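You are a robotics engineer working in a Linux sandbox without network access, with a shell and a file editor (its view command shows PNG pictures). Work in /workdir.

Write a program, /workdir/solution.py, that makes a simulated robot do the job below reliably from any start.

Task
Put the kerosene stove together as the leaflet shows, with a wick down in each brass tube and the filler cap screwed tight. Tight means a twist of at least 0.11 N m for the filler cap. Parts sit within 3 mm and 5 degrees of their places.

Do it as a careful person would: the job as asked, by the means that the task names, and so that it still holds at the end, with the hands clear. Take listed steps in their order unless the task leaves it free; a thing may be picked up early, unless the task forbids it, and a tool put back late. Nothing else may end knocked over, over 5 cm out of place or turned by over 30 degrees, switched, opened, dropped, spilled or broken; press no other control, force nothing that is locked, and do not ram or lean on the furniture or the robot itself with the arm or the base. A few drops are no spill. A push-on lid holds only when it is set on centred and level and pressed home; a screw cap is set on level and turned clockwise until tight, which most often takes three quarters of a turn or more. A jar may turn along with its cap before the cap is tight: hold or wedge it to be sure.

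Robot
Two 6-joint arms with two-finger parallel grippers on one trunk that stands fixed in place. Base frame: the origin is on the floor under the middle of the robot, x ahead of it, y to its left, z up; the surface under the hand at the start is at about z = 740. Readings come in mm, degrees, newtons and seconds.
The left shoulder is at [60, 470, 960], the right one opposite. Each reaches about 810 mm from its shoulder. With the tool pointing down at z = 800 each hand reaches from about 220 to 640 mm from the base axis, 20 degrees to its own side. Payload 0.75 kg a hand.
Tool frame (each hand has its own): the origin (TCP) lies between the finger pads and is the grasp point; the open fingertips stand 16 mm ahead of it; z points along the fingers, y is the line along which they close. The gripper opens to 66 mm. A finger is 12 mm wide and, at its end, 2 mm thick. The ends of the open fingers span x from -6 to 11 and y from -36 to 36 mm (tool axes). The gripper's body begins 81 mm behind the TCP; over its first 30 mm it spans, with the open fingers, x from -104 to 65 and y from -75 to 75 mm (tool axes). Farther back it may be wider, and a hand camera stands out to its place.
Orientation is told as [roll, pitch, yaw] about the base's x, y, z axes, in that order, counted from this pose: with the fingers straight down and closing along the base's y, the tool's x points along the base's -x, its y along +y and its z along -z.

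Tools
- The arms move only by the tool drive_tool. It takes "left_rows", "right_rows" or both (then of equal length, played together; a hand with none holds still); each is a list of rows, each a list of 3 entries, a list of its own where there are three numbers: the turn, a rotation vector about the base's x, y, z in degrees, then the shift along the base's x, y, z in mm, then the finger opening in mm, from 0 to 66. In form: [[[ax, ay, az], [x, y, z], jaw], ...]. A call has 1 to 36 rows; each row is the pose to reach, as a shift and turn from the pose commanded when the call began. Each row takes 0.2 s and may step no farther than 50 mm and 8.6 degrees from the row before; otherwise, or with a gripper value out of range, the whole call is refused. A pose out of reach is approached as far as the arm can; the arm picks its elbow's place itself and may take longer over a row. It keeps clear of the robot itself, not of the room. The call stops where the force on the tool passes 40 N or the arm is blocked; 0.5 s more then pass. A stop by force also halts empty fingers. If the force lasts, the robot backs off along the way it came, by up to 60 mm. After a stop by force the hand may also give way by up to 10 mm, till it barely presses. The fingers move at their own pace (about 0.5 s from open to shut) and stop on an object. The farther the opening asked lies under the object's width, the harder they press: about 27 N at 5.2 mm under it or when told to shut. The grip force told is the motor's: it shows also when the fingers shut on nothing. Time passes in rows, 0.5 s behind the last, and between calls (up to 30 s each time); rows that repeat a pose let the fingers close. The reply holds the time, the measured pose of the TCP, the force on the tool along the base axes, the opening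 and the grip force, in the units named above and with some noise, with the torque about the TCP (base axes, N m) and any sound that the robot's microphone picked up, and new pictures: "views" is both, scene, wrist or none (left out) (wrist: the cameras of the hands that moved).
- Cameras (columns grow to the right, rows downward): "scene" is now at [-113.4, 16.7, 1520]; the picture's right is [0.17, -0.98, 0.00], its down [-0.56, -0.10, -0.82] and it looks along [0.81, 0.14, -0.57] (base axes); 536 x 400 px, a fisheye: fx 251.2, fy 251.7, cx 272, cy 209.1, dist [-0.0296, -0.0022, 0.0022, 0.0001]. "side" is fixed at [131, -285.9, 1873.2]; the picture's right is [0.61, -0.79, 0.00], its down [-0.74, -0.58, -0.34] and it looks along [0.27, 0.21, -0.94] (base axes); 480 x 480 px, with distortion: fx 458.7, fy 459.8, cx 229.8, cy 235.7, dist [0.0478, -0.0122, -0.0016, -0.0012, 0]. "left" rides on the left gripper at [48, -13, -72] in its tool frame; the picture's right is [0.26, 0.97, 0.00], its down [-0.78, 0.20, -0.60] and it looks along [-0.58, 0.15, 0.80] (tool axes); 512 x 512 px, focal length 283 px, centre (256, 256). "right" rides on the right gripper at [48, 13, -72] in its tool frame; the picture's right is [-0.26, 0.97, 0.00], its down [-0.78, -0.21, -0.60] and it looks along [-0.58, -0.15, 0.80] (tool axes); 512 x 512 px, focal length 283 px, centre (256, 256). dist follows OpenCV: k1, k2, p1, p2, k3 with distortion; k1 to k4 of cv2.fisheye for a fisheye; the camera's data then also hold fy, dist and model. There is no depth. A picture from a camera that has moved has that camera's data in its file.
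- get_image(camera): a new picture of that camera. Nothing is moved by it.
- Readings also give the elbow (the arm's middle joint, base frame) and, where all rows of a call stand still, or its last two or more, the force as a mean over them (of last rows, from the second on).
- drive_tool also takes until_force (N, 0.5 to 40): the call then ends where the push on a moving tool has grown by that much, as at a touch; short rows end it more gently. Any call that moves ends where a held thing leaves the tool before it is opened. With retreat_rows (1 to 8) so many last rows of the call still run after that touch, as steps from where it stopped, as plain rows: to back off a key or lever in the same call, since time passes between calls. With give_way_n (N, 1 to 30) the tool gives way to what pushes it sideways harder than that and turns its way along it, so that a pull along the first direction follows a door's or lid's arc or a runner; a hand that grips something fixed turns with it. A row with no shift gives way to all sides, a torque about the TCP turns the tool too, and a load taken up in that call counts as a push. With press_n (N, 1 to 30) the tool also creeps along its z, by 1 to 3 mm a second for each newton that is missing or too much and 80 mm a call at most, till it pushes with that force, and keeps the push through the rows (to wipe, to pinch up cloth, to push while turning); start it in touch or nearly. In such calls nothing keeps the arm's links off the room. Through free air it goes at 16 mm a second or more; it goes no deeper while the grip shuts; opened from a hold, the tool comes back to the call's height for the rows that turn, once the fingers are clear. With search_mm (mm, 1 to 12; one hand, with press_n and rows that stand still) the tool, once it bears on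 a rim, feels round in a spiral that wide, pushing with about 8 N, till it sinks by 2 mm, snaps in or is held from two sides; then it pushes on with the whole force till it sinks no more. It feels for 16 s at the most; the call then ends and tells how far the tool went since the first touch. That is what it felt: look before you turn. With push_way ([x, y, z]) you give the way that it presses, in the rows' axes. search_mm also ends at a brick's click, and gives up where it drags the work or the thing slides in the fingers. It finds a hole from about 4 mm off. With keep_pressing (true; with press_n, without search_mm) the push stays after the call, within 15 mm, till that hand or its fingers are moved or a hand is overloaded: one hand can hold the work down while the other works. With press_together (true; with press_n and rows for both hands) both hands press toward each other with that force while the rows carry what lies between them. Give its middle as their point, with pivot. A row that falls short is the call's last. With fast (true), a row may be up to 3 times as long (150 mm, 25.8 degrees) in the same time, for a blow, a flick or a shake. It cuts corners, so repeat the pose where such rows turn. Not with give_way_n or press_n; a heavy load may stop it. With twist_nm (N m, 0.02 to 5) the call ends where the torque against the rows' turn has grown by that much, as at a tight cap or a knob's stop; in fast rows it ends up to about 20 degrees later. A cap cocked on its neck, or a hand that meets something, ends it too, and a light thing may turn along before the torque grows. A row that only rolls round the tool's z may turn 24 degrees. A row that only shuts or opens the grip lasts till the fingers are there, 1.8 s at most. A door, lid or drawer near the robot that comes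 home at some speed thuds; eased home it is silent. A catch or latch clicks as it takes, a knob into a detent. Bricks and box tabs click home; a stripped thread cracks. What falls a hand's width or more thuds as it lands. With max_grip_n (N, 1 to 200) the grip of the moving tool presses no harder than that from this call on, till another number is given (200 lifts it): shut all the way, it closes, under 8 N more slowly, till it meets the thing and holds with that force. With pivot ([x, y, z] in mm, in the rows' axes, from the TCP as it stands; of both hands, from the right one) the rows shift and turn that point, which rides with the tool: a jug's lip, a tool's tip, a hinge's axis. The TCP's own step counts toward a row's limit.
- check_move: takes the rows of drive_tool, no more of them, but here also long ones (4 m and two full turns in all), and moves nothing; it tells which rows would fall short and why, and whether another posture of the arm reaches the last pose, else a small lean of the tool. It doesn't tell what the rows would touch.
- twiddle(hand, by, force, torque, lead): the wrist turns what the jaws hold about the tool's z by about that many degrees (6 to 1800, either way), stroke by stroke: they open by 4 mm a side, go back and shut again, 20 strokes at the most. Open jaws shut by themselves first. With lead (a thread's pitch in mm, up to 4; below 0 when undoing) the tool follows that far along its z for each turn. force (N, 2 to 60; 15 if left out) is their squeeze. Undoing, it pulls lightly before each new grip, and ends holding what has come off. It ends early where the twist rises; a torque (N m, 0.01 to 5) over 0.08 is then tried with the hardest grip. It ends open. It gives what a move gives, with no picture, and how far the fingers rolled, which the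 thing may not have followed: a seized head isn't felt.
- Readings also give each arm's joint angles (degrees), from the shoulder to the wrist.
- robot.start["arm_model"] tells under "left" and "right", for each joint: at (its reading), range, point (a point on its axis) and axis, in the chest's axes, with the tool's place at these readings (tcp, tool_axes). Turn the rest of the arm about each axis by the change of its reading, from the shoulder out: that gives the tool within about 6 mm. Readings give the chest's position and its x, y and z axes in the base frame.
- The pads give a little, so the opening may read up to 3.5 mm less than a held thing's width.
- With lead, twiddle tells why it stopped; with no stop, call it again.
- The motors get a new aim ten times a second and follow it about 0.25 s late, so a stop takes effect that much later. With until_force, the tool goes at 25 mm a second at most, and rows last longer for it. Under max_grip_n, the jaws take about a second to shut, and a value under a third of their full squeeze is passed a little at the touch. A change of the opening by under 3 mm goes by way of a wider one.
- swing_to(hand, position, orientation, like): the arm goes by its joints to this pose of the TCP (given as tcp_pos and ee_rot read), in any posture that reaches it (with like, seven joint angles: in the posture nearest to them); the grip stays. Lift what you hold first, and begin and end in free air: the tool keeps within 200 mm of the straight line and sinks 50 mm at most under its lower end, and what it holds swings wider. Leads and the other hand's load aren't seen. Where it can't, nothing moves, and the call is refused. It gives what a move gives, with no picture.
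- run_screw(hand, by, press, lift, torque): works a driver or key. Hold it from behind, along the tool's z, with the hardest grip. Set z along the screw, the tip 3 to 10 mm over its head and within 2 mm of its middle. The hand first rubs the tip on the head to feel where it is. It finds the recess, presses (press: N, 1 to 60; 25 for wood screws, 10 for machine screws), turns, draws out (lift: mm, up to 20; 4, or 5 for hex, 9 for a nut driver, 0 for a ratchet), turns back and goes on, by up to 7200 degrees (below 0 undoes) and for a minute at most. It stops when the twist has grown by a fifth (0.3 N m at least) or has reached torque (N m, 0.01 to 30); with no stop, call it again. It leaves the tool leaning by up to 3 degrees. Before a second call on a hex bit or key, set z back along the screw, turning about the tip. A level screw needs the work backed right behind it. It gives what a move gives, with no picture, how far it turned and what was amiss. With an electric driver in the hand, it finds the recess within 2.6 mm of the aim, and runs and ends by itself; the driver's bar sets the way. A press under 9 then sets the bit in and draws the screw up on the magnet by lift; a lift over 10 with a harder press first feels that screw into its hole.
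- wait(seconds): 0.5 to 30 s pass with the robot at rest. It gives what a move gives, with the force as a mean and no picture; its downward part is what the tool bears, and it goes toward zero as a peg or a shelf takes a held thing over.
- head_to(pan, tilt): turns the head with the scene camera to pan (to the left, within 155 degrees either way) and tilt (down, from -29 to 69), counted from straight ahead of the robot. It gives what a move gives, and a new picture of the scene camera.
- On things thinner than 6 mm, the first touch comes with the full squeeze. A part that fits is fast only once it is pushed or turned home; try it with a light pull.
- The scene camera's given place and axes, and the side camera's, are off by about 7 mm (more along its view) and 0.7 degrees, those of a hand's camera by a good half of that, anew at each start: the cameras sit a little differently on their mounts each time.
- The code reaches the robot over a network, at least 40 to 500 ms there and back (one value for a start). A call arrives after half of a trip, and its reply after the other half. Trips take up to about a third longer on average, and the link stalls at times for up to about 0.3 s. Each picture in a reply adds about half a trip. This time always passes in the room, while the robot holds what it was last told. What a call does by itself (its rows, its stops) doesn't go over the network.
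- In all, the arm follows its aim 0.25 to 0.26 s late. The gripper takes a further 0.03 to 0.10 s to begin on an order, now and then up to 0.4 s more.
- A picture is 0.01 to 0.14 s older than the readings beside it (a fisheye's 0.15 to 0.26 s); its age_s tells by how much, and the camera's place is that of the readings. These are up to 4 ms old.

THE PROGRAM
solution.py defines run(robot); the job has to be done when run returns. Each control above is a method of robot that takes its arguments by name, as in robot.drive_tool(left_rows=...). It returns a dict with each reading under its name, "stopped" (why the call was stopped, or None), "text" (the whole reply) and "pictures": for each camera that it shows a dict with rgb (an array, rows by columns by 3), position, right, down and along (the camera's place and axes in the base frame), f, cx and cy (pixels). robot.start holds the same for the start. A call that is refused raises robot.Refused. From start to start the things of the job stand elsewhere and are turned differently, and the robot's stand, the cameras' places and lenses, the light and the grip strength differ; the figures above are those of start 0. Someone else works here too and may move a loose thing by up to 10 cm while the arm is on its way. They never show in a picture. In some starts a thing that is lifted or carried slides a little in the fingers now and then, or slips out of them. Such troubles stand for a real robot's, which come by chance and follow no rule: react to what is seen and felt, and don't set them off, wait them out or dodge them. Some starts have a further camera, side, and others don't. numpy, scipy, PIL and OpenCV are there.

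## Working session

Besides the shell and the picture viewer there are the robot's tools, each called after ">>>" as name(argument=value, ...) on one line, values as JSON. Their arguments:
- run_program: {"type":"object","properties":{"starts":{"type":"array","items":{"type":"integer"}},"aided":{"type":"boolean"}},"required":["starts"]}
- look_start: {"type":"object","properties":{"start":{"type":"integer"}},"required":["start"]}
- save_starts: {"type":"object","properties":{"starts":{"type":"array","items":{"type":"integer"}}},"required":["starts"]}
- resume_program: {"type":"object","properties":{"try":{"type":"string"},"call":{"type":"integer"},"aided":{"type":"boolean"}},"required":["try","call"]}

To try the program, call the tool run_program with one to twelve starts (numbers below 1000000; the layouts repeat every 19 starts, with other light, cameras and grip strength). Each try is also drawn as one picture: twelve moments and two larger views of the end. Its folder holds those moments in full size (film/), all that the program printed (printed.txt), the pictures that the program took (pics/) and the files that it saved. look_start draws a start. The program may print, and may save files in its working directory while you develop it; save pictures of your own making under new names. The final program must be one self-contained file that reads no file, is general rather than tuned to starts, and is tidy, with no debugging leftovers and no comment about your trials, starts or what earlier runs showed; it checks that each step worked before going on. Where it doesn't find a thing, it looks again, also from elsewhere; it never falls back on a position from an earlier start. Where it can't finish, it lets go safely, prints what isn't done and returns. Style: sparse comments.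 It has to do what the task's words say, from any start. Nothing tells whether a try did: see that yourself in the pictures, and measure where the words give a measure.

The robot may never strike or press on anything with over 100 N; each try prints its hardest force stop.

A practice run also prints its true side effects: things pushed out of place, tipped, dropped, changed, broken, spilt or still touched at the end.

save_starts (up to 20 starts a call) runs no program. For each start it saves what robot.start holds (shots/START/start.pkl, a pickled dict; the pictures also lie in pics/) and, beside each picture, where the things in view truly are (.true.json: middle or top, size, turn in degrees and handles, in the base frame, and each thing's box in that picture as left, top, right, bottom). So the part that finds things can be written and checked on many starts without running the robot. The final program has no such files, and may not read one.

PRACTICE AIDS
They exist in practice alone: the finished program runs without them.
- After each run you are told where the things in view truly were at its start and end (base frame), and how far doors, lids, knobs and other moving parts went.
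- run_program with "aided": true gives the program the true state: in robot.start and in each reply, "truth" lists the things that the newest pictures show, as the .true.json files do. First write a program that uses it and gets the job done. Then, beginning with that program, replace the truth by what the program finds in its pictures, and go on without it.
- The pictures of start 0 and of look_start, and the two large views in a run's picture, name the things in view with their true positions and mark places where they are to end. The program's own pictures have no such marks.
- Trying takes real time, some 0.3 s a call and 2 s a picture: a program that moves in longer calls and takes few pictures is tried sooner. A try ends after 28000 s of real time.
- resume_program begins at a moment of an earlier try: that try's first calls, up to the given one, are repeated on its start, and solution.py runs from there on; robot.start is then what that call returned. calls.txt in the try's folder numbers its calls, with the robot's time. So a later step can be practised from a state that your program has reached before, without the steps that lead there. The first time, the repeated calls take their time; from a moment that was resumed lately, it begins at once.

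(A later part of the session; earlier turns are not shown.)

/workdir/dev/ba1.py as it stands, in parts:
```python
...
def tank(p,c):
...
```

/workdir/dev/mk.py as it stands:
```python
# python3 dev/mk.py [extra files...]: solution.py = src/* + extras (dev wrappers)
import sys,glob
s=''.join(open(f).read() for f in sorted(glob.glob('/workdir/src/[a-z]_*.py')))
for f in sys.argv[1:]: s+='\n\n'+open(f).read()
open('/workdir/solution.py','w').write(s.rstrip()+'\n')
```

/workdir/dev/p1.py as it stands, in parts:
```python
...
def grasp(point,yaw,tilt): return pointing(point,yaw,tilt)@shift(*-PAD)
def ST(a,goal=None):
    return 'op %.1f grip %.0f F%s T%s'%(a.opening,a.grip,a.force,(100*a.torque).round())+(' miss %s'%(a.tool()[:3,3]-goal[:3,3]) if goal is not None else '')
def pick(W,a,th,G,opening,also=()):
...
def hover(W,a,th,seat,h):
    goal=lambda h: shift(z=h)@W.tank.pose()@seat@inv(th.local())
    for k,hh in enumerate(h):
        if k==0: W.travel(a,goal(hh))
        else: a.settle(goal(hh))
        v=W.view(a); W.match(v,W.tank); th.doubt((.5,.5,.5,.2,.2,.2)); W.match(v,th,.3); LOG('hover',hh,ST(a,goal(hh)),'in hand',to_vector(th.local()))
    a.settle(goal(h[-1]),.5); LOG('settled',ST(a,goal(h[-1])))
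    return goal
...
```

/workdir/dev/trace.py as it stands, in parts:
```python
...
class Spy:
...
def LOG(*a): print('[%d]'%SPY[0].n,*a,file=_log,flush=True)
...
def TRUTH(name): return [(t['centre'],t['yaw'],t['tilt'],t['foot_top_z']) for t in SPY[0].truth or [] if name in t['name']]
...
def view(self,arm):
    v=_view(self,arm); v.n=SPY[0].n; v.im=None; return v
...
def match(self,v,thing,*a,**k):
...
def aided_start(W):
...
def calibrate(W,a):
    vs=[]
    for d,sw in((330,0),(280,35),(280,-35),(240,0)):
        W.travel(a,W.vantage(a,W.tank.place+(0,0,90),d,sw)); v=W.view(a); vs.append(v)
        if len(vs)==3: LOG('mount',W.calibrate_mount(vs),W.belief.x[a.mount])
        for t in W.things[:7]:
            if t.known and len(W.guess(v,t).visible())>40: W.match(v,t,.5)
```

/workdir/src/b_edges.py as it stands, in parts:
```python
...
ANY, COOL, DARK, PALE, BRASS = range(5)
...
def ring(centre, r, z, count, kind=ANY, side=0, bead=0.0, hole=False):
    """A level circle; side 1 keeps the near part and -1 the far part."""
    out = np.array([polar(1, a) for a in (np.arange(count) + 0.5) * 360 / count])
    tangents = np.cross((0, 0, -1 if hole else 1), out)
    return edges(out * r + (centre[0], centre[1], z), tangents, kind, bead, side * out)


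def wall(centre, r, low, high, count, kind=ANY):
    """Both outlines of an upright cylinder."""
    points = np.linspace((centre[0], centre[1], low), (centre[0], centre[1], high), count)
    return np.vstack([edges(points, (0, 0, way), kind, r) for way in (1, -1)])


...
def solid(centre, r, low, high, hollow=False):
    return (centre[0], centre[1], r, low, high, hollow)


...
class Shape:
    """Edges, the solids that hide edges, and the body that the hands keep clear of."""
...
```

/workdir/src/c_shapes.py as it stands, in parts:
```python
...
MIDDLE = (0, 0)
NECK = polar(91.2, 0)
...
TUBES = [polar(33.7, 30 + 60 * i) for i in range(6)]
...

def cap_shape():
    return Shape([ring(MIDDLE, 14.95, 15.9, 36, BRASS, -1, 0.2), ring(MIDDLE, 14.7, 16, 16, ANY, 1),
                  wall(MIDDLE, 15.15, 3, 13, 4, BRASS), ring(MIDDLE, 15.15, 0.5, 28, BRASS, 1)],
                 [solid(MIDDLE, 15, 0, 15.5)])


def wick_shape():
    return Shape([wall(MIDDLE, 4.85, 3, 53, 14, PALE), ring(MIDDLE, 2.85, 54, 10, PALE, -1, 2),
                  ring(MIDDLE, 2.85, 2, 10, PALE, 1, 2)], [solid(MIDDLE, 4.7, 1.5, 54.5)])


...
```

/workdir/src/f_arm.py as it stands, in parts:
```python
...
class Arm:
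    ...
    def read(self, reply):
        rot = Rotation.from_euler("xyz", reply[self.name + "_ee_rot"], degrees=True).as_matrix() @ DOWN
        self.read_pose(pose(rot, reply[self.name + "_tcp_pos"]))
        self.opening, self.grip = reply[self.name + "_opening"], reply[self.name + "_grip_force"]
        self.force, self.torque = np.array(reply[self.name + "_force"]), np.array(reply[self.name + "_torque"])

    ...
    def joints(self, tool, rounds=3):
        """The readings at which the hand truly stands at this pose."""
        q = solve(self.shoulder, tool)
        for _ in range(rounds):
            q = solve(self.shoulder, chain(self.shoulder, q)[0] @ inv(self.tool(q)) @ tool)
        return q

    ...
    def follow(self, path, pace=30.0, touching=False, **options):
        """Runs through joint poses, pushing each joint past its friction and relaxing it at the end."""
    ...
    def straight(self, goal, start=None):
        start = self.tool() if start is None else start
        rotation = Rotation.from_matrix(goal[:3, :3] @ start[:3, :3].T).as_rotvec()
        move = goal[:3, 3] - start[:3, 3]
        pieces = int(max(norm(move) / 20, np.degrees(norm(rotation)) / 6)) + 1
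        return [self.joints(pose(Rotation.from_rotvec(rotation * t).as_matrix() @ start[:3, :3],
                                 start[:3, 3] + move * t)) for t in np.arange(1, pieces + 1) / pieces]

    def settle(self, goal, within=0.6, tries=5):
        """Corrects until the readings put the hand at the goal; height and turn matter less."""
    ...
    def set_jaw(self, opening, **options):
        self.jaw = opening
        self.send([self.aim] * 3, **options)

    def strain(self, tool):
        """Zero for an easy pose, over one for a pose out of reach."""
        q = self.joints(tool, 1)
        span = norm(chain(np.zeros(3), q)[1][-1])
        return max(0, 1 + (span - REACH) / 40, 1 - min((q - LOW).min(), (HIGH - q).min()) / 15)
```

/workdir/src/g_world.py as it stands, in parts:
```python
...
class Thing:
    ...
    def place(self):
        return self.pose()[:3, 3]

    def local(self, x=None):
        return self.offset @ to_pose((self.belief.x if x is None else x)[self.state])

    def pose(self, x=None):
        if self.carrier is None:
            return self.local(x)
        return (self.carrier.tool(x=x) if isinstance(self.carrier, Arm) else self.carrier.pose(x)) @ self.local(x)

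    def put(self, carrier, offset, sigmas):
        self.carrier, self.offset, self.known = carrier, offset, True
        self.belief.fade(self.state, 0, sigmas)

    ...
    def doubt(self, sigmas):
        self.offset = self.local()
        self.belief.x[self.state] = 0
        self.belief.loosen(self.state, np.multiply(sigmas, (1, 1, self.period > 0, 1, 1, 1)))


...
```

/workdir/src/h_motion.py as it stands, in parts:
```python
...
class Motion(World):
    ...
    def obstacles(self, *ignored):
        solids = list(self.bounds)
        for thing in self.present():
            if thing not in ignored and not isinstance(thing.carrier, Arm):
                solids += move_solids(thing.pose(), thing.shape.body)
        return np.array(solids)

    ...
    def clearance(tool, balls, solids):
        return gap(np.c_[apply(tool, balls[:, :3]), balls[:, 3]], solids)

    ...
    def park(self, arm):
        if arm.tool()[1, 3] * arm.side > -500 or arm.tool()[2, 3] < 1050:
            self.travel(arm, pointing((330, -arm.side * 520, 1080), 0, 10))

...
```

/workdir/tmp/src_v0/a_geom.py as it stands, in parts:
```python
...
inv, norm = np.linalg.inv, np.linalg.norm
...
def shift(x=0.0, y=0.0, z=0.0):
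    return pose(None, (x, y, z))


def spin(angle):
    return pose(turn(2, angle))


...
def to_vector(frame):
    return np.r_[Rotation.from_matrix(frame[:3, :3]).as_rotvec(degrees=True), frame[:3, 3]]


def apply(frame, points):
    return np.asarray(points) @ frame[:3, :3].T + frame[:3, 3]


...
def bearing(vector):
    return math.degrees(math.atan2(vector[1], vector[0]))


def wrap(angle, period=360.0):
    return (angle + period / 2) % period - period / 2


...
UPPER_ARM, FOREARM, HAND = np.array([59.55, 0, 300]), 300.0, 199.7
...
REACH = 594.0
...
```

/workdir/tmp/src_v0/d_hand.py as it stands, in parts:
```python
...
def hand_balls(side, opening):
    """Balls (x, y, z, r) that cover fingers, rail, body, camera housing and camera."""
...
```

View /workdir/tmp/m.png

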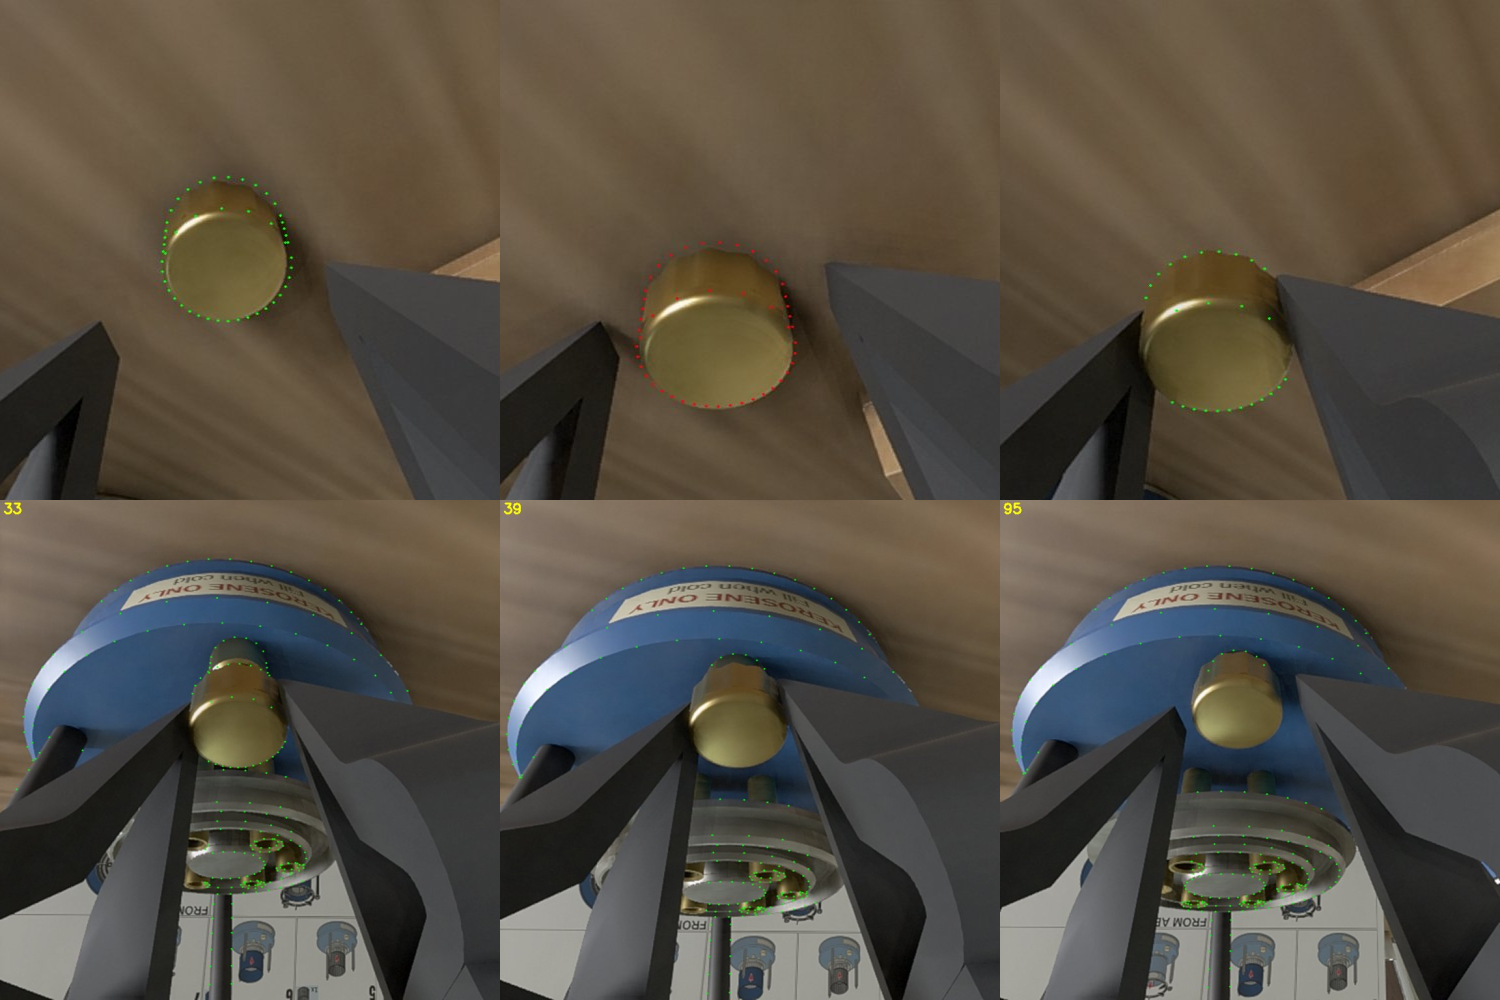

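```bash
cd /workdir; python3 - <<'EOF'
s=open('src/c_shapes.py').read()
old=s[s.index('def cap_shape'):s.index('def wick_shape')]
s=s.replace(old,'''def cap_shape():
    return Shape([ring(MIDDLE, 13.1, 14.5, 44, BRASS, -1, 1.5), wall(MIDDLE, 14.6, 2, 13, 5, BRASS),
                  ring(MIDDLE, 14.6, 0.2, 44, BRASS, 1)], [solid(MIDDLE, 14.4, 0, 15)])


''')
open('src/c_shapes.py','w').write(s)
s=open('dev/p1.py').read()
s=s[:s.index('def run')]
s+='''
def best_turn(W,a,frame,G,opening,rise,solids,turns=range(0,360,10)):
    balls=hand_balls(a.side,opening); best=(9,0,0)
    for ang in turns:
        tool=frame@spin(ang)@G
        if norm(apply(tool,(0,0,-HAND))-a.shoulder)>REACH+15: continue
        st=max(a.strain(tool),a.strain(shift(z=rise)@tool))
        if st>1: continue
        room=min(W.clearance(shift(z=h)@tool,balls,solids) for h in(0,rise/3,rise))
        if room<2: continue
        c=st**2+max(0,1-room/12)**2+.001*abs(wrap(bearing(-tool[:3,0])-bearing(tool[:3,3]-a.shoulder)))
        best=min(best,(c,ang,room))
    return best
def respin(W,th,ang):
    th.offset=th.local()@spin(ang); W.belief.x[th.state]=0
def cap_test(W):
    a=min(W.arms,key=lambda a:norm(apply(W.tank.pose(),NECK)-a.shoulder)); calibrate(W,a)
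    cap=W.cap; cap.offset=shift(*cap.place)@spin(bearing(cap.place-a.shoulder)); W.belief.x[cap.state]=0
    G=grasp((0,0,11),0,10)
    pick(W,a,cap,G,48)
    seat=shift(*NECK)@shift(z=65)@spin(180+25)
    goal=hover(W,a,cap,seat,(45,14))
    for h in(4,-2):
        a.follow(a.straight(goal(h)),5,True); LOG('press',h,ST(a,goal(0)))
    for k in range(24):
        base=W.tank.pose()@seat@shift(z=-min(2,k*.25))
        st=a.follow([a.joints(shift(z=-1.5)@base@spin(-t)@G) for t in range(5,61,5)],40,True,twist_nm=.15)
        LOG('stroke',k,st,ST(a,base@spin(-60)@G),'turn %.0f'%bearing((inv(base)@a.tool()@inv(G))[:3,0]))
        a.set_jaw(40)
        a.follow([a.joints(base@spin(-t)@G) for t in range(40,-1,-10)],40); a.settle(base@G,.8,2)
        if k%3==0 or st:
            v=W.view(a); W.match(v,W.tank); LOG(TRUTH('filler'),TRUTH('tank'))
        if st and k>3: break
        a.set_jaw(0)
    a.set_jaw(42); a.held=None; cap.put(W.tank,seat@shift(z=-2),(0,0,0,0,0,0)); a.follow(a.straight(shift(z=60)@a.tool())); W.match(W.view(a),W.tank); W.park(a)
def wick_test(W,a,cases):
    calibrate(W,a); free=list(TUBES)
    for w,(tilt,depth) in zip(sorted(W.wicks,key=lambda w:norm(w.place-a.shoulder)),cases):
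        G=grasp((0,0,48),0,tilt)
        c,ang,room=best_turn(W,a,w.pose(),G,24,50,W.obstacles(w))
        opts=[(best_turn(W,a,W.tank.pose()@shift(*t)@shift(z=103.8-depth),G,20,35,W.obstacles()),i) for i,t in enumerate(free)]
        (c2,ang2,room2),i=min(opts); LOG('WICK',tilt,depth,c,ang,room,c2,ang2,room2,[round(o[0][0],1) for o in opts])
        if c>5 or c2>5: continue
        respin(W,w,ang); pick(W,a,w,G,24)
        seat=shift(*free.pop(i))@shift(z=103.8)@spin(ang2)
        goal=hover(W,a,w,seat,(25,6))
        for h in(-3,-depth):
            a.follow(a.straight(goal(h)),5,True); LOG('in',h,ST(a,goal(0)))
        v=W.view(a); w.doubt((2,2,0,1,1,1)); W.match(v,w,.3); LOG(to_vector(inv(W.tank.pose()@seat)@w.pose()))
        a.set_jaw(20); a.held=None; a.follow(a.straight(shift(z=45)@a.tool())); w.known=False
        v=W.view(a); W.match(v,W.tank); LOG([t for t in TRUTH('stove wick') if norm(np.subtract(t[0],W.tank.place)[:2])<130])
    W.park(a)
def run(robot):
    robot=SPY[0]=Spy(robot); W=Motion(robot); aided_start(W); R,L=W.arms
    y=W.tank.place[1]
    if abs(y+37)<5 or abs(y+77)<5: cap_test(W)
    elif y<-100: wick_test(W,R,[(20,20),(25,14),(30,8),(35,12),(40,8),(45,8)])
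    else: wick_test(W,L,[(15,25),(20,14),(25,8),(30,12),(35,8),(45,8)])
'''
open('dev/p2.py','w').write(s)
EOF
python3 dev/mk.py dev/trace.py dev/p2.py
```

```text
(no output)
```

>>> run_program(starts=[0,8,5], aided=true)

```text
start 0: the program ran to its end; ended at 420 s after 214 calls; force stops 1, the hardest at 42 N; side effects: none; picture: runs/013_start0/film.png
truly, at the start (base frame, mm): stove tank middle [490.0, -139.0, 841.0], turned -84.0 degrees; stove wick middle [290.0, 169.0, 774.0], turned -100.0 degrees; stove wick middle [283.0, 134.0, 774.0], turned -100.0 degrees; stove wick middle [277.0, 98.0, 774.0], turned -100.0 degrees; stove wick middle [329.0, 162.0, 774.0], turned -100.0 degrees; stove wick middle [322.0, 127.0, 774.0], turned -100.0 degrees; stove wick middle [316.0, 91.0, 774.0], turned -100.0 degrees; narrow pierced sleeve middle [306.0, -282.0, 776.0], turned 105.0 degrees; wide pierced sleeve middle [571.0, 276.0, 778.0], turned 58.0 degrees; heat shield middle [520.0, 105.0, 786.0], turned -96.0 degrees; pan support middle [483.0, -401.0, 751.0], turned 66.0 degrees; filler cap middle [338.0, 27.0, 748.0], turned 170.0 degrees; wick block middle [303.0, 130.0, 753.0], turned -100.0 degrees; tube cap middle [344.0, 436.0, 755.0], turned -90.0 degrees; steaming tube middle [455.0, 510.0, 802.0], turned -90.0 degrees; steaming tube middle [560.0, 480.0, 802.0], turned -90.0 degrees
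truly, at the end (base frame, mm): stove tank middle [405.0, -145.0, 841.0], turned -85.0 degrees; stove wick middle [554.0, -123.0, 751.0], turned 87.0 degrees; stove wick middle [534.0, -98.0, 745.0], turned -31.0 degrees; stove wick middle [527.0, -152.0, 768.0], turned -135.0 degrees; stove wick middle [308.0, 173.0, 774.0], turned -77.0 degrees; stove wick middle [478.0, -159.0, 823.0], turned -142.0 degrees; stove wick middle [547.0, -138.0, 745.0], turned -147.0 degrees; narrow pierced sleeve middle [306.0, -282.0, 776.0], turned 105.0 degrees; wide pierced sleeve middle [571.0, 276.0, 778.0], turned 58.0 degrees; heat shield middle [520.0, 105.0, 786.0], turned -96.0 degrees; pan support middle [483.0, -401.0, 751.0], turned 66.0 degrees; filler cap middle [338.0, 27.0, 748.0], turned 170.0 degrees; steaming tube middle [455.0, 510.0, 802.0], turned -90.0 degrees; tube cap middle [332.0, 528.0, 755.0], turned -90.0 degrees; tube cap middle [344.0, 436.0, 755.0], turned -90.0 degrees; tube cap middle [320.0, 620.0, 755.0], turned -90.0 degrees

start 8: the program ran to its end; ended at 364 s after 194 calls; force stops 0; side effects: none; picture: runs/013_start8/film.png
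truly, at the start (base frame, mm): stove tank middle [481.0, -24.0, 841.0], turned -89.0 degrees; stove wick middle [322.0, 229.0, 774.0], turned -97.0 degrees; stove wick middle [317.0, 194.0, 774.0], turned -97.0 degrees; stove wick middle [313.0, 158.0, 774.0], turned -97.0 degrees; stove wick middle [361.0, 225.0, 774.0], turned -97.0 degrees; stove wick middle [357.0, 189.0, 774.0], turned -97.0 degrees; stove wick middle [353.0, 153.0, 774.0], turned -97.0 degrees; narrow pierced sleeve middle [286.0, -147.0, 776.0], turned 13.0 degrees; wide pierced sleeve middle [532.0, 337.0, 778.0], turned 98.0 degrees; heat shield middle [560.0, 175.0, 786.0], turned -90.0 degrees; pan support middle [485.0, -292.0, 751.0], turned 173.0 degrees; filler cap middle [272.0, -48.0, 748.0], turned 25.0 degrees; wick block middle [337.0, 191.0, 753.0], turned -97.0 degrees; tube cap middle [344.0, 536.0, 755.0], turned -90.0 degrees; steaming tube middle [455.0, 610.0, 802.0], turned -90.0 degrees
truly, at the end (base frame, mm): stove tank middle [481.0, -24.0, 841.0], turned -89.0 degrees; stove wick middle [451.0, -8.0, 840.0], turned -67.0 degrees; stove wick middle [480.0, 10.0, 840.0], turned -39.0 degrees; stove wick middle [509.0, -6.0, 840.0], turned -118.0 degrees; stove wick middle [452.0, -42.0, 840.0], turned -50.0 degrees; stove wick middle [482.0, -58.0, 840.0], turned -61.0 degrees; stove wick middle [510.0, -41.0, 840.0], turned -48.0 degrees; narrow pierced sleeve middle [286.0, -147.0, 776.0], turned 13.0 degrees; wide pierced sleeve middle [532.0, 337.0, 778.0], turned 98.0 degrees; heat shield middle [560.0, 175.0, 786.0], turned -90.0 degrees; pan support middle [485.0, -292.0, 751.0], turned 173.0 degrees; filler cap middle [272.0, -48.0, 748.0], turned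 25.0 degrees; steaming tube middle [455.0, 610.0, 802.0], turned -90.0 degrees; tube cap middle [344.0, 536.0, 755.0], turned -90.0 degrees; tube cap middle [332.0, 628.0, 755.0], turned -90.0 degrees; steaming tube middle [560.0, 580.0, 802.0], turned -90.0 degrees

start 5: the program ran to its end; ended at 313 s after 129 calls; force stops 0; side effects: none; picture: runs/013_start5/film.png
truly, at the start (base frame, mm): stove tank middle [463.0, -77.0, 841.0], turned -91.0 degrees; stove wick middle [295.0, 216.0, 774.0], turned -75.0 degrees; stove wick middle [304.0, 181.0, 774.0], turned -75.0 degrees; stove wick middle [314.0, 146.0, 774.0], turned -75.0 degrees; stove wick middle [334.0, 226.0, 774.0], turned -75.0 degrees; stove wick middle [343.0, 191.0, 774.0], turned -75.0 degrees; stove wick middle [352.0, 156.0, 774.0], turned -75.0 degrees; narrow pierced sleeve middle [290.0, -87.0, 776.0], turned 165.0 degrees; wide pierced sleeve middle [519.0, 331.0, 778.0], turned 11.0 degrees; heat shield middle [553.0, 129.0, 786.0], turned -94.0 degrees; pan support middle [487.0, -348.0, 751.0], turned 166.0 degrees; filler cap middle [303.0, 83.0, 748.0], turned -156.0 degrees; wick block middle [324.0, 186.0, 753.0], turned -75.0 degrees; tube cap middle [344.0, 486.0, 755.0], turned -90.0 degrees; steaming tube middle [455.0, 560.0, 802.0], turned -90.0 degrees; leaflet middle [739.0, -80.0, 873.0], turned -90.0 degrees
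truly, at the end (base frame, mm): stove tank middle [461.0, -78.0, 841.0], turned -91.0 degrees; stove wick middle [295.0, 216.0, 774.0], turned -75.0 degrees; stove wick middle [304.0, 181.0, 774.0], turned -75.0 degrees; stove wick middle [314.0, 146.0, 774.0], turned -75.0 degrees; stove wick middle [334.0, 226.0, 774.0], turned -75.0 degrees; stove wick middle [343.0, 191.0, 774.0], turned -75.0 degrees; stove wick middle [352.0, 156.0, 774.0], turned -75.0 degrees; narrow pierced sleeve middle [290.0, -87.0, 776.0], turned 165.0 degrees; wide pierced sleeve middle [519.0, 331.0, 778.0], turned 11.0 degrees; heat shield middle [553.0, 129.0, 786.0], turned -94.0 degrees; pan support middle [487.0, -348.0, 751.0], turned 166.0 degrees; filler cap middle [369.0, -77.0, 807.0], turned 170.0 degrees; steaming tube middle [455.0, 560.0, 802.0], turned -90.0 degrees; tube cap middle [344.0, 486.0, 755.0], turned -90.0 degrees; tube cap middle [332.0, 578.0, 755.0], turned -90.0 degrees; tube cap middle [320.0, 670.0, 755.0], turned -90.0 degrees
```

```bash
cd /workdir; grep -v '  see' runs/013_start5/log.txt | tail -34 | cut -c1-170; echo; grep -E 'WICK|\] in [-0-9]|\] \[|seen|in hand \[.*lean' runs/013_start8/log.txt | cut -c1-190; echo; sed -n 12,50p runs/013_start0/log.txt | cut -c1-160
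```

```text
[23] shut op 28.2 grip 28 F[1.9 2.7 0.1] T[-3.  0. -3.] miss [1.4 2.6 5.2]
[24] lifted op 28.2 grip 28 F[ 2.1  4.8 -1.7] T[-3.  5. -3.]
[25] in hand [ 0.5  0.5  0.1 -2.4 -0.2 -5.9] lean 0.7109511057543112 [([303.0, 83.0, 789.0], -156.0, 0, [781.0, 797.0])] [305.4  83.  780. ]
[27] hover 45 op 28.2 grip 28 F[ 2.5  4.2 -1.5] T[-5.  3.  2.] miss [2.2 0.8 2.3] in hand [  -0.2 -169.4    0.1    8.8   -0.1   23.3]
[29] hover 14 op 28.2 grip 28 F[-0.6 -0.4 -0.8] T[ 2. -1.  4.] miss [ 1.  -0.7 -0.7] in hand [  -0.2 -169.3    0.     8.8   -0.1   23.3]
[30] settled op 28.2 grip 28 F[ 1.7  2.4 -0.8] T[-5. -1. -2.] miss [-0.3  0.3 -0.6]
[31] press 4 op 28.2 grip 28 F[0.2 1.3 1. ] T[ 1. -1.  2.] miss [-0.4 -0.   4.1]
[32] press -2 op 28.2 grip 28 F[-3.4 -1.6  4.1] T[-1. -4.  0.] miss [0.3 0.3 0.2]
[33] stroke 0 None op 28.2 grip 28 F[-1.9 -4.   8.2] T[-9.  7.  6.] miss [2.  0.2 5.4] turn -60
[36] [([371.0, -75.0, 813.0], 100.0, 0, [805.0, 821.0])] [([463.0, -77.0, 841.0], -91.0, 0, [740.0, 942.0])]
[38] stroke 1 None op 28.2 grip 28 F[-1.2 -1.7 -0.3] T[ 4. -6. 10.] miss [0.3 0.5 0.6] turn -60
[42] stroke 2 None op 28.7 grip 28 F[ 0.  -1.2  1.1] T[-2. -3.  7.] miss [-0.2  0.8 -0. ] turn -59
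[48] stroke 3 None op 28.1 grip 28 F[-1.6 -3.8  1.1] T[  9. -11.   9.] miss [ 0.2  0.7 -0.2] turn -60
[52] [([371.0, -77.0, 812.0], -79.0, 0, [804.0, 820.0])] [([463.0, -78.0, 841.0], -91.0, 0, [740.0, 942.0])]
[54] stroke 4 None op 28.3 grip 28 F[-1.3 -4.2  0.7] T[ 7. -6.  6.] miss [ 1.  -0.3  0.1] turn -60
[58] stroke 5 None op 28.2 grip 28 F[-0.9 -3.2 -0.8] T[ 1. -9.  0.] miss [ 0.8 -0.1 -0.1] turn -60
[63] stroke 6 None op 28.2 grip 28 F[-1.  -1.7  0.5] T[ 12. -17.   7.] miss [ 0.3  0.4 -1. ] turn -60
[67] [([370.0, -77.0, 811.0], 101.0, 0, [803.0, 819.0])] [([462.0, -78.0, 841.0], -91.0, 0, [740.0, 942.0])]
[69] stroke 7 None op 28.5 grip 28 F[-0.2 -2.3  0.9] T[ 22. -19.   6.] miss [ 0.5  0.3 -0.2] turn -60
[73] stroke 8 None op 28.7 grip 28 F[-1.7 -1.5  1.9] T[ 18. -18.  11.] miss [0.4 0.5 0.1] turn -59
[77] stroke 9 None op 28.2 grip 28 F[-1.2 -3.6  1.8] T[ 11. -15.   9.] miss [ 0.3  0.3 -0.5] turn -59
[82] [([370.0, -77.0, 810.0], -79.0, 0, [802.0, 818.0])] [([462.0, -78.0, 841.0], -91.0, 0, [740.0, 942.0])]
[84] stroke 10 None op 28.4 grip 27 F[ 0.2 -1.4  1.7] T[ 13. -17.   9.] miss [ 2.1 -0.2  0.8] turn -60
[90] stroke 11 None op 28.3 grip 28 F[-0.1 -1.3 -0.9] T[-3.  9.  8.] miss [-0.5  1.2 -1.1] turn -60
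[94] stroke 12 None op 28.3 grip 28 F[-0.5 -1.8  3.8] T[-6.  5.  4.] miss [ 0.4  0.4 -1. ] turn -60
[99] [([370.0, -77.0, 809.0], 101.0, 0, [801.0, 817.0])] [([462.0, -78.0, 841.0], -91.0, 0, [740.0, 942.0])]
[101] stroke 13 None op 28.6 grip 28 F[-2.2 -4.5 -0.3] T[ 15. -20.  13.] miss [ 0.8  0.2 -0.2] turn -60
[105] stroke 14 None op 28.5 grip 28 F[-0.6 -3.1  0.2] T[10.  3.  8.] miss [ 0.7 -0.1 -1.1] turn -60
[109] stroke 15 None op 28.5 grip 28 F[-1.6 -3.4 -0.1] T[ 12. -18.  11.] miss [-0.1  0.5  0. ] turn -59
[112] [([370.0, -77.0, 808.0], -79.0, 0, [800.0, 816.0])] [([462.0, -78.0, 841.0], -91.0, 0, [740.0, 942.0])]
[114] stroke 16 None op 28.2 grip 28 F[-2.7 -4.4  0.5] T[ 17. -16.   9.] miss [0.7 0.4 0.3] turn -60
[120]   stopped: stopped in row 11 (right hand): the torque grew by the amount asked; the commanded pose is now the measured one
[120] stroke 17 stopped in row 11 (right hand): the torque grew by the amount asked; the commanded pose is now the measured one op 28.5 grip 28 F[-0.2  0.8  0.4] T[  6.  
[125] [([369.0, -77.0, 807.0], 170.0, 0, [799.0, 815.0])] [([461.0, -78.0, 841.0], -91.0, 0, [740.0, 942.0])]

[13] WICK 15 25 0.03421795830165837 20 13.42139081135648 0.5676380563463423 130 13.508944550883431 [9, 9, 9, 9, np.float64(0.9), np.float64(0.6)]
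[23] seen op 23.9 grip 0 F[ 0.3 -1.   2. ] T[6. 2. 0.] miss [ 0.1 -0.6  0.3]
[26] in hand [ 0.5 -0.1  0.1 -0.7  0.4  0.2] lean 0.6140402771804565 [([322.0, 229.0, 820.0], -97.0, 0, [792.0, 848.0])] [322.9 228.9 792.3]
[41] in -3 op 8.2 grip 33 F[ 3.5 -5.5  0.5] T[ 7. -1. -5.] miss [ 0.7 -0.7 -2.1]
[42] in -25 op 8.2 grip 33 F[-4.   3.9 -0.4] T[-10.  -6.   0.] miss [  0.8  -0.1 -24.7]
[43] [ -0.1  -0.3   0.1   1.    0.  -24.5]
[46] [([451.0, -8.0, 840.0], -67.0, 0, [812.0, 868.0])]
[46] WICK 20 14 0.03973463917194877 10 13.950577189773318 0.39039381120780187 150 13.195721042767683 [9, 9, 9, 9, np.float64(0.4)]
[55] seen op 24.5 grip 0 F[ 0.8 -1.4 -1.1] T[-2.  3. -1.] miss [-0.3  0.   1.5]
[58] in hand [-0.1  0.4  0.1  0.1 -0.1 -1. ] lean 0.09069787859326368 [([451.0, -8.0, 840.0], -67.0, 0, [812.0, 868.0])] [317.5 193.  792.4]
[65] in -3 op 8.2 grip 33 F[ 2.7 -2.8  1.4] T[1. 1. 0.] miss [ 0.2  0.2 -3.9]
[66] in -14 op 8.2 grip 33 F[ 0.4 -0.1  1. ] T[-1.  6. -1.] miss [  0.6   0.3 -13.1]
[67] [  0.2  -0.4  -0.    0.4   0.2 -12.6]
[70] [([451.0, -8.0, 840.0], -67.0, 0, [812.0, 868.0]), ([480.0, 10.0, 840.0], -39.0, 0, [812.0, 868.0])]
[70] WICK 25 8 0.04762493319678126 10 17.502379669325478 0.4058487400938308 130 29.638433393325343 [np.float64(0.4), 9, 9, np.float64(1.0)]
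[78] seen op 24.1 grip 0 F[-0.4 -0.2  0.3] T[ 0. -4.  4.] miss [-0.5  0.1  0.6]
[81] in hand [ 0.9  0.4  0.  -0.2  0.6  0.1] lean 0.7461963338784754 [([451.0, -8.0, 840.0], -67.0, 0, [812.0, 868.0])] [361.8 225.  792.2]
[92] in -3 op 8.1 grip 33 F[-0.9  2.4 -0.2] T[-2. -1. -3.] miss [ 1.1 -0.8  0.6]
[93] in -8 op 8.1 grip 33 F[0.3 1.1 3.7] T[8. 2. 1.] miss [ 1.7 -1.2 -3.2]
[94] [-0.3 -0.8 -0.1  2.2  0.1 -3. ]
[97] [([451.0, -8.0, 840.0], -67.0, 0, [812.0, 868.0]), ([480.0, 10.0, 840.0], -39.0, 0, [812.0, 868.0]), ([452.0, -42.0, 840.0], -50.0, 0, [812.0, 868.0])]
[97] WICK 30 12 0.04422990362281001 90 17.321680146232097 0.35170743291229273 150 9.732928025602444 [np.float64(0.8), 9, np.float64(0.4)]
[110] seen op 24.3 grip 0 F[ 1.   0.1 -1.5] T[ 0.  5. -1.] miss [ 0.9 -0.6  1.4]
[113] in hand [ 0.1  0.3  0.3 -1.2  0.3 -1.3] lean 0.405265017624331 [([451.0, -8.0, 840.0], -67.0, 0, [812.0, 868.0])] [311.  158.8 791.3]
[127] in -3 op 8.4 grip 32 F[-0.6  0.9 -0.2] T[-5. -2.  0.] miss [ 0.5 -0.3 -2.8]
[128] in -12 op 8.4 grip 33 F[-1.   2.5  0.5] T[-5. -6. -1.] miss [  0.1   0.1 -10.3]
[129] [-0.1 -1.1  0.1 -0.1 -0.4 -9.9]
[132] [([451.0, -8.0, 840.0], -67.0, 0, [812.0, 868.0]), ([480.0, 10.0, 840.0], -39.0, 0, [812.0, 868.0]), ([509.0, -6.0, 840.0], -118.0, 0, [812.0, 868.0]), ([452.0, -42.0, 840.0], -50.0, 0
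[132] WICK 35 8 0.04338940244853723 10 17.217250719179788 0.2555395558960272 130 23.102458300823887 [np.float64(0.3), np.float64(0.4)]
[141] seen op 24.7 grip 0 F[-0.4  0.7  0.9] T[ 0. -1. -3.] miss [ 0.4 -0.5  0.4]
[144] in hand [-0.8  0.4  0.1 -1.  -0.5 -0.5] lean 0.9496949946142881 [([451.0, -8.0, 840.0], -67.0, 0, [812.0, 868.0])] [355.3 190.5 789.6]
[155] in -3 op 8.1 grip 33 F[-1.7  3.3  0.4] T[-2. -2.  0.] miss [-0.6  0.9 -1.7]
[156] in -8 op 8.1 grip 33 F[-3.4  5.  -0.2] T[-3. -4. -2.] miss [ 0.4 -0.3 -6.4]
[157] [-0.3 -0.5  0.1  0.9 -0.2 -5.3]
[160] [([451.0, -8.0, 840.0], -67.0, 0, [812.0, 868.0]), ([480.0, 10.0, 840.0], -39.0, 0, [812.0, 868.0]), ([509.0, -6.0, 840.0], -118.0, 0, [812.0, 868.0]), ([452.0, -42.0, 840.0], -50.0, 0
[160] WICK 45 8 0.039588416364293895 10 17.24670552027908 0.010144724807211758 140 13.437211279536989 [0.0]
[170] seen op 24.2 grip 0 F[-2.3  0.9  0.5] T[ 1. -3.  4.] miss [-1.6  0.3 -0.1]
[173] in hand [0.5 0.6 0.  0.1 0.7 0.3] lean 0.5642894467034806 [([451.0, -8.0, 840.0], -67.0, 0, [812.0, 868.0])] [352.4 152.7 792.7]
[188] in -3 op 8.1 grip 33 F[-2.1  2.5  0. ] T[ 1. -3. -2.] miss [ 0.   0.7 -2.3]
[189] in -8 op 8.1 grip 33 F[-0.4  1.8  0.3] T[-11. -10.   1.] miss [ 0.4  0.  -6. ]
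[190] [-0.2 -0.9  0.3 -0.1  0.1 -5.7]
[193] [([451.0, -8.0, 840.0], -67.0, 0, [812.0, 868.0]), ([480.0, 10.0, 840.0], -39.0, 0, [812.0, 868.0]), ([509.0, -6.0, 840.0], -118.0, 0, [812.0, 868.0]), ([452.0, -42.0, 840.0], -50.0, 0

[13]   see pan support ok 0.72/0 n64 [-0.1  0.  -0.  -0.4 -0.7  0.2]
[13] WICK 20 20 0.0009115814925123118 170 13.950552140621452 0.0013116373539425296 210 14.014953496350959 [0.0, 0.0, 0.0, 0.0, 0.0, 0.0]
[15]   see wick block ok 0.79/1 n138 [-0.1 -0.  -0.8  2.8 -1.5 -1.9]
[17]   see wick block ok 0.78/0 n106 [-0.   0.   0.  -0.2 -0.2  0.4]
[23] down op 24.2 grip 0 F[-0.9 -1.5  0. ] T[ 5. -4. -3.] miss [-0.4 -0.1 -0.6]
[23] down op 24.2 grip 0 F[-0.9 -1.5  0. ] T[ 5. -4. -3.] miss [-0.4 -0.1 -0.6]
[24]   see wick block ok 0.68/0 n88 [ 0.1  0.   0.   0.2 -0.   0. ]
[24] seen op 24.2 grip 0 F[-0.9 -1.5  0. ] T[ 5. -4. -3.] miss [ 0.1 -0.  -0.7]
[25] shut op 8.6 grip 27 F[1.  1.4 0.2] T[-3. -2.  2.] miss [ 0.9  0.2 -1.2]
[26] lifted op 8.6 grip 27 F[ 1.8  3.  -1.3] T[-6.  2. -1.]
[27]   see wick ok 0.79/0 n21 [ 0.3  0.1 -0.   0.2 -0.  -0.1]
[27] in hand [ 0.5  0.3 -0.1 -0.5 -0.   1.1] lean 0.306085887838078 [([290.0, 169.0, 774.0], -100.0, 0, [746.0, 802.0])] [277.2  98.1 790.3]
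[29]   see tank NO 0.06/2 n192 [ 0.1  0.2 -0.2 -1.6  1.1  0.5]
[29]   see wick ok 0.86/0 n21 [ 0.   0.1 -0.   0.  -0.1 -0.1]
[29] hover 25 op 8.6 grip 27 F[-0.7 -1.2  0.9] T[0. 2. 3.] miss [ 0.8 -1.2 -0.7] in hand [   0.3 -159.6    0.8   20.    -0.1   51. ]
[34]   see tank NO 0.03/1 n185 [ 0.  -0.1  0.1  1.5  0.4 -0.3]
[34]   see wick ok 0.85/0 n21 [-0.   0.2 -0.   0.  -0.1 -0.1]
[34] hover 6 op 8.6 grip 27 F[-2.9 -2.2 -0.7] T[ 0. -5.  4.] miss [ 0.7 -0.4 -0.6] in hand [   0.3 -159.4    0.8   20.    -0.2   51. ]
[35] settled op 8.6 grip 27 F[ 3.4  2.  -1.4] T[-1.  2. -2.] miss [0.1 0.5 0.4]
[36] in -3 op 8.6 grip 27 F[-2.1 -1.2 -0.2] T[ 4. -2. -2.] miss [-0.6  0.7 -3.5]
[37] in -20 op 8.6 grip 27 F[-2.5 -1.   0.4] T[-2. -2.  0.] miss [ -0.7   0.4 -20.5]
[38]   see wick out of sight
[38] [  0.    0.2   0.2  -0.3   0.5 -20.7]
[39]   text: heard: thud
[41]   see tank NO 0.04/0 n222 [ 0.   0.1 -0.  -0.3  0.3  0.3]
[41] [([527.0, -152.0, 768.0], -135.0, 0, [740.0, 796.0])]
[41] WICK 25 14 0.003916956241053753 170 17.50235369066513 0.0014846999305088958 210 20.99835045482343 [0.0, 0.0, 0.0, 0.0, 0.0]
[43]   see wick block ok 0.77/4 n103 [ 0.  -0.   0.5  0.8  0.7 -0.6]
[45]   see wick block ok 0.77/2 n80 [ 0.   0.1  0.3 -0.4 -0.   0. ]
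[50] down op 24.7 grip 0 F[-1.5 -3.3  0.9] T[ 8. -1.  0.] miss [ 0.  -0.4 -1. ]
[50] down op 24.7 grip 0 F[-1.5 -3.3  0.9] T[ 8. -1.  0.] miss [ 0.  -0.4 -1. ]
[51]   see wick block ok 0.74/2 n64 [-0.   0.   0.2  0.4 -0.2 -0.1]
[51] seen op 24.7 grip 0 F[-1.5 -3.3  0.9] T[ 8. -1.  0.] miss [ 0.1 -0.6 -0.9]
[52] shut op 8.3 grip 27 F[-0.3 -1.3  2.2] T[ 7.  1. -1.] miss [ 0.2 -0.3 -1. ]
[53] lifted op 8.3 grip 28 F[ 0.1 -0.2 -0.7] T[ 3. -2.  2.]
[54]   see wick ok 0.83/0 n21 [ 0.4  0.3 -0.   0.5  0.   0. ]
[54] in hand [0.5 0.3 0.2 0.8 0.  1.1] lean 0.7848136742802422 [([290.0, 168.0, 774.0], -100.0, 0, [746.0, 802.0])] [315.6  87.7 787.5]
[56]   see tank NO 0.05/1 n155 [ 0.1 -0.  -0.1  0.1  1.5 -0.1]
[56]   see wick ok 0.49/0 n21 [-0.2 -0.   0.  -0.  -0.   0. ]
```

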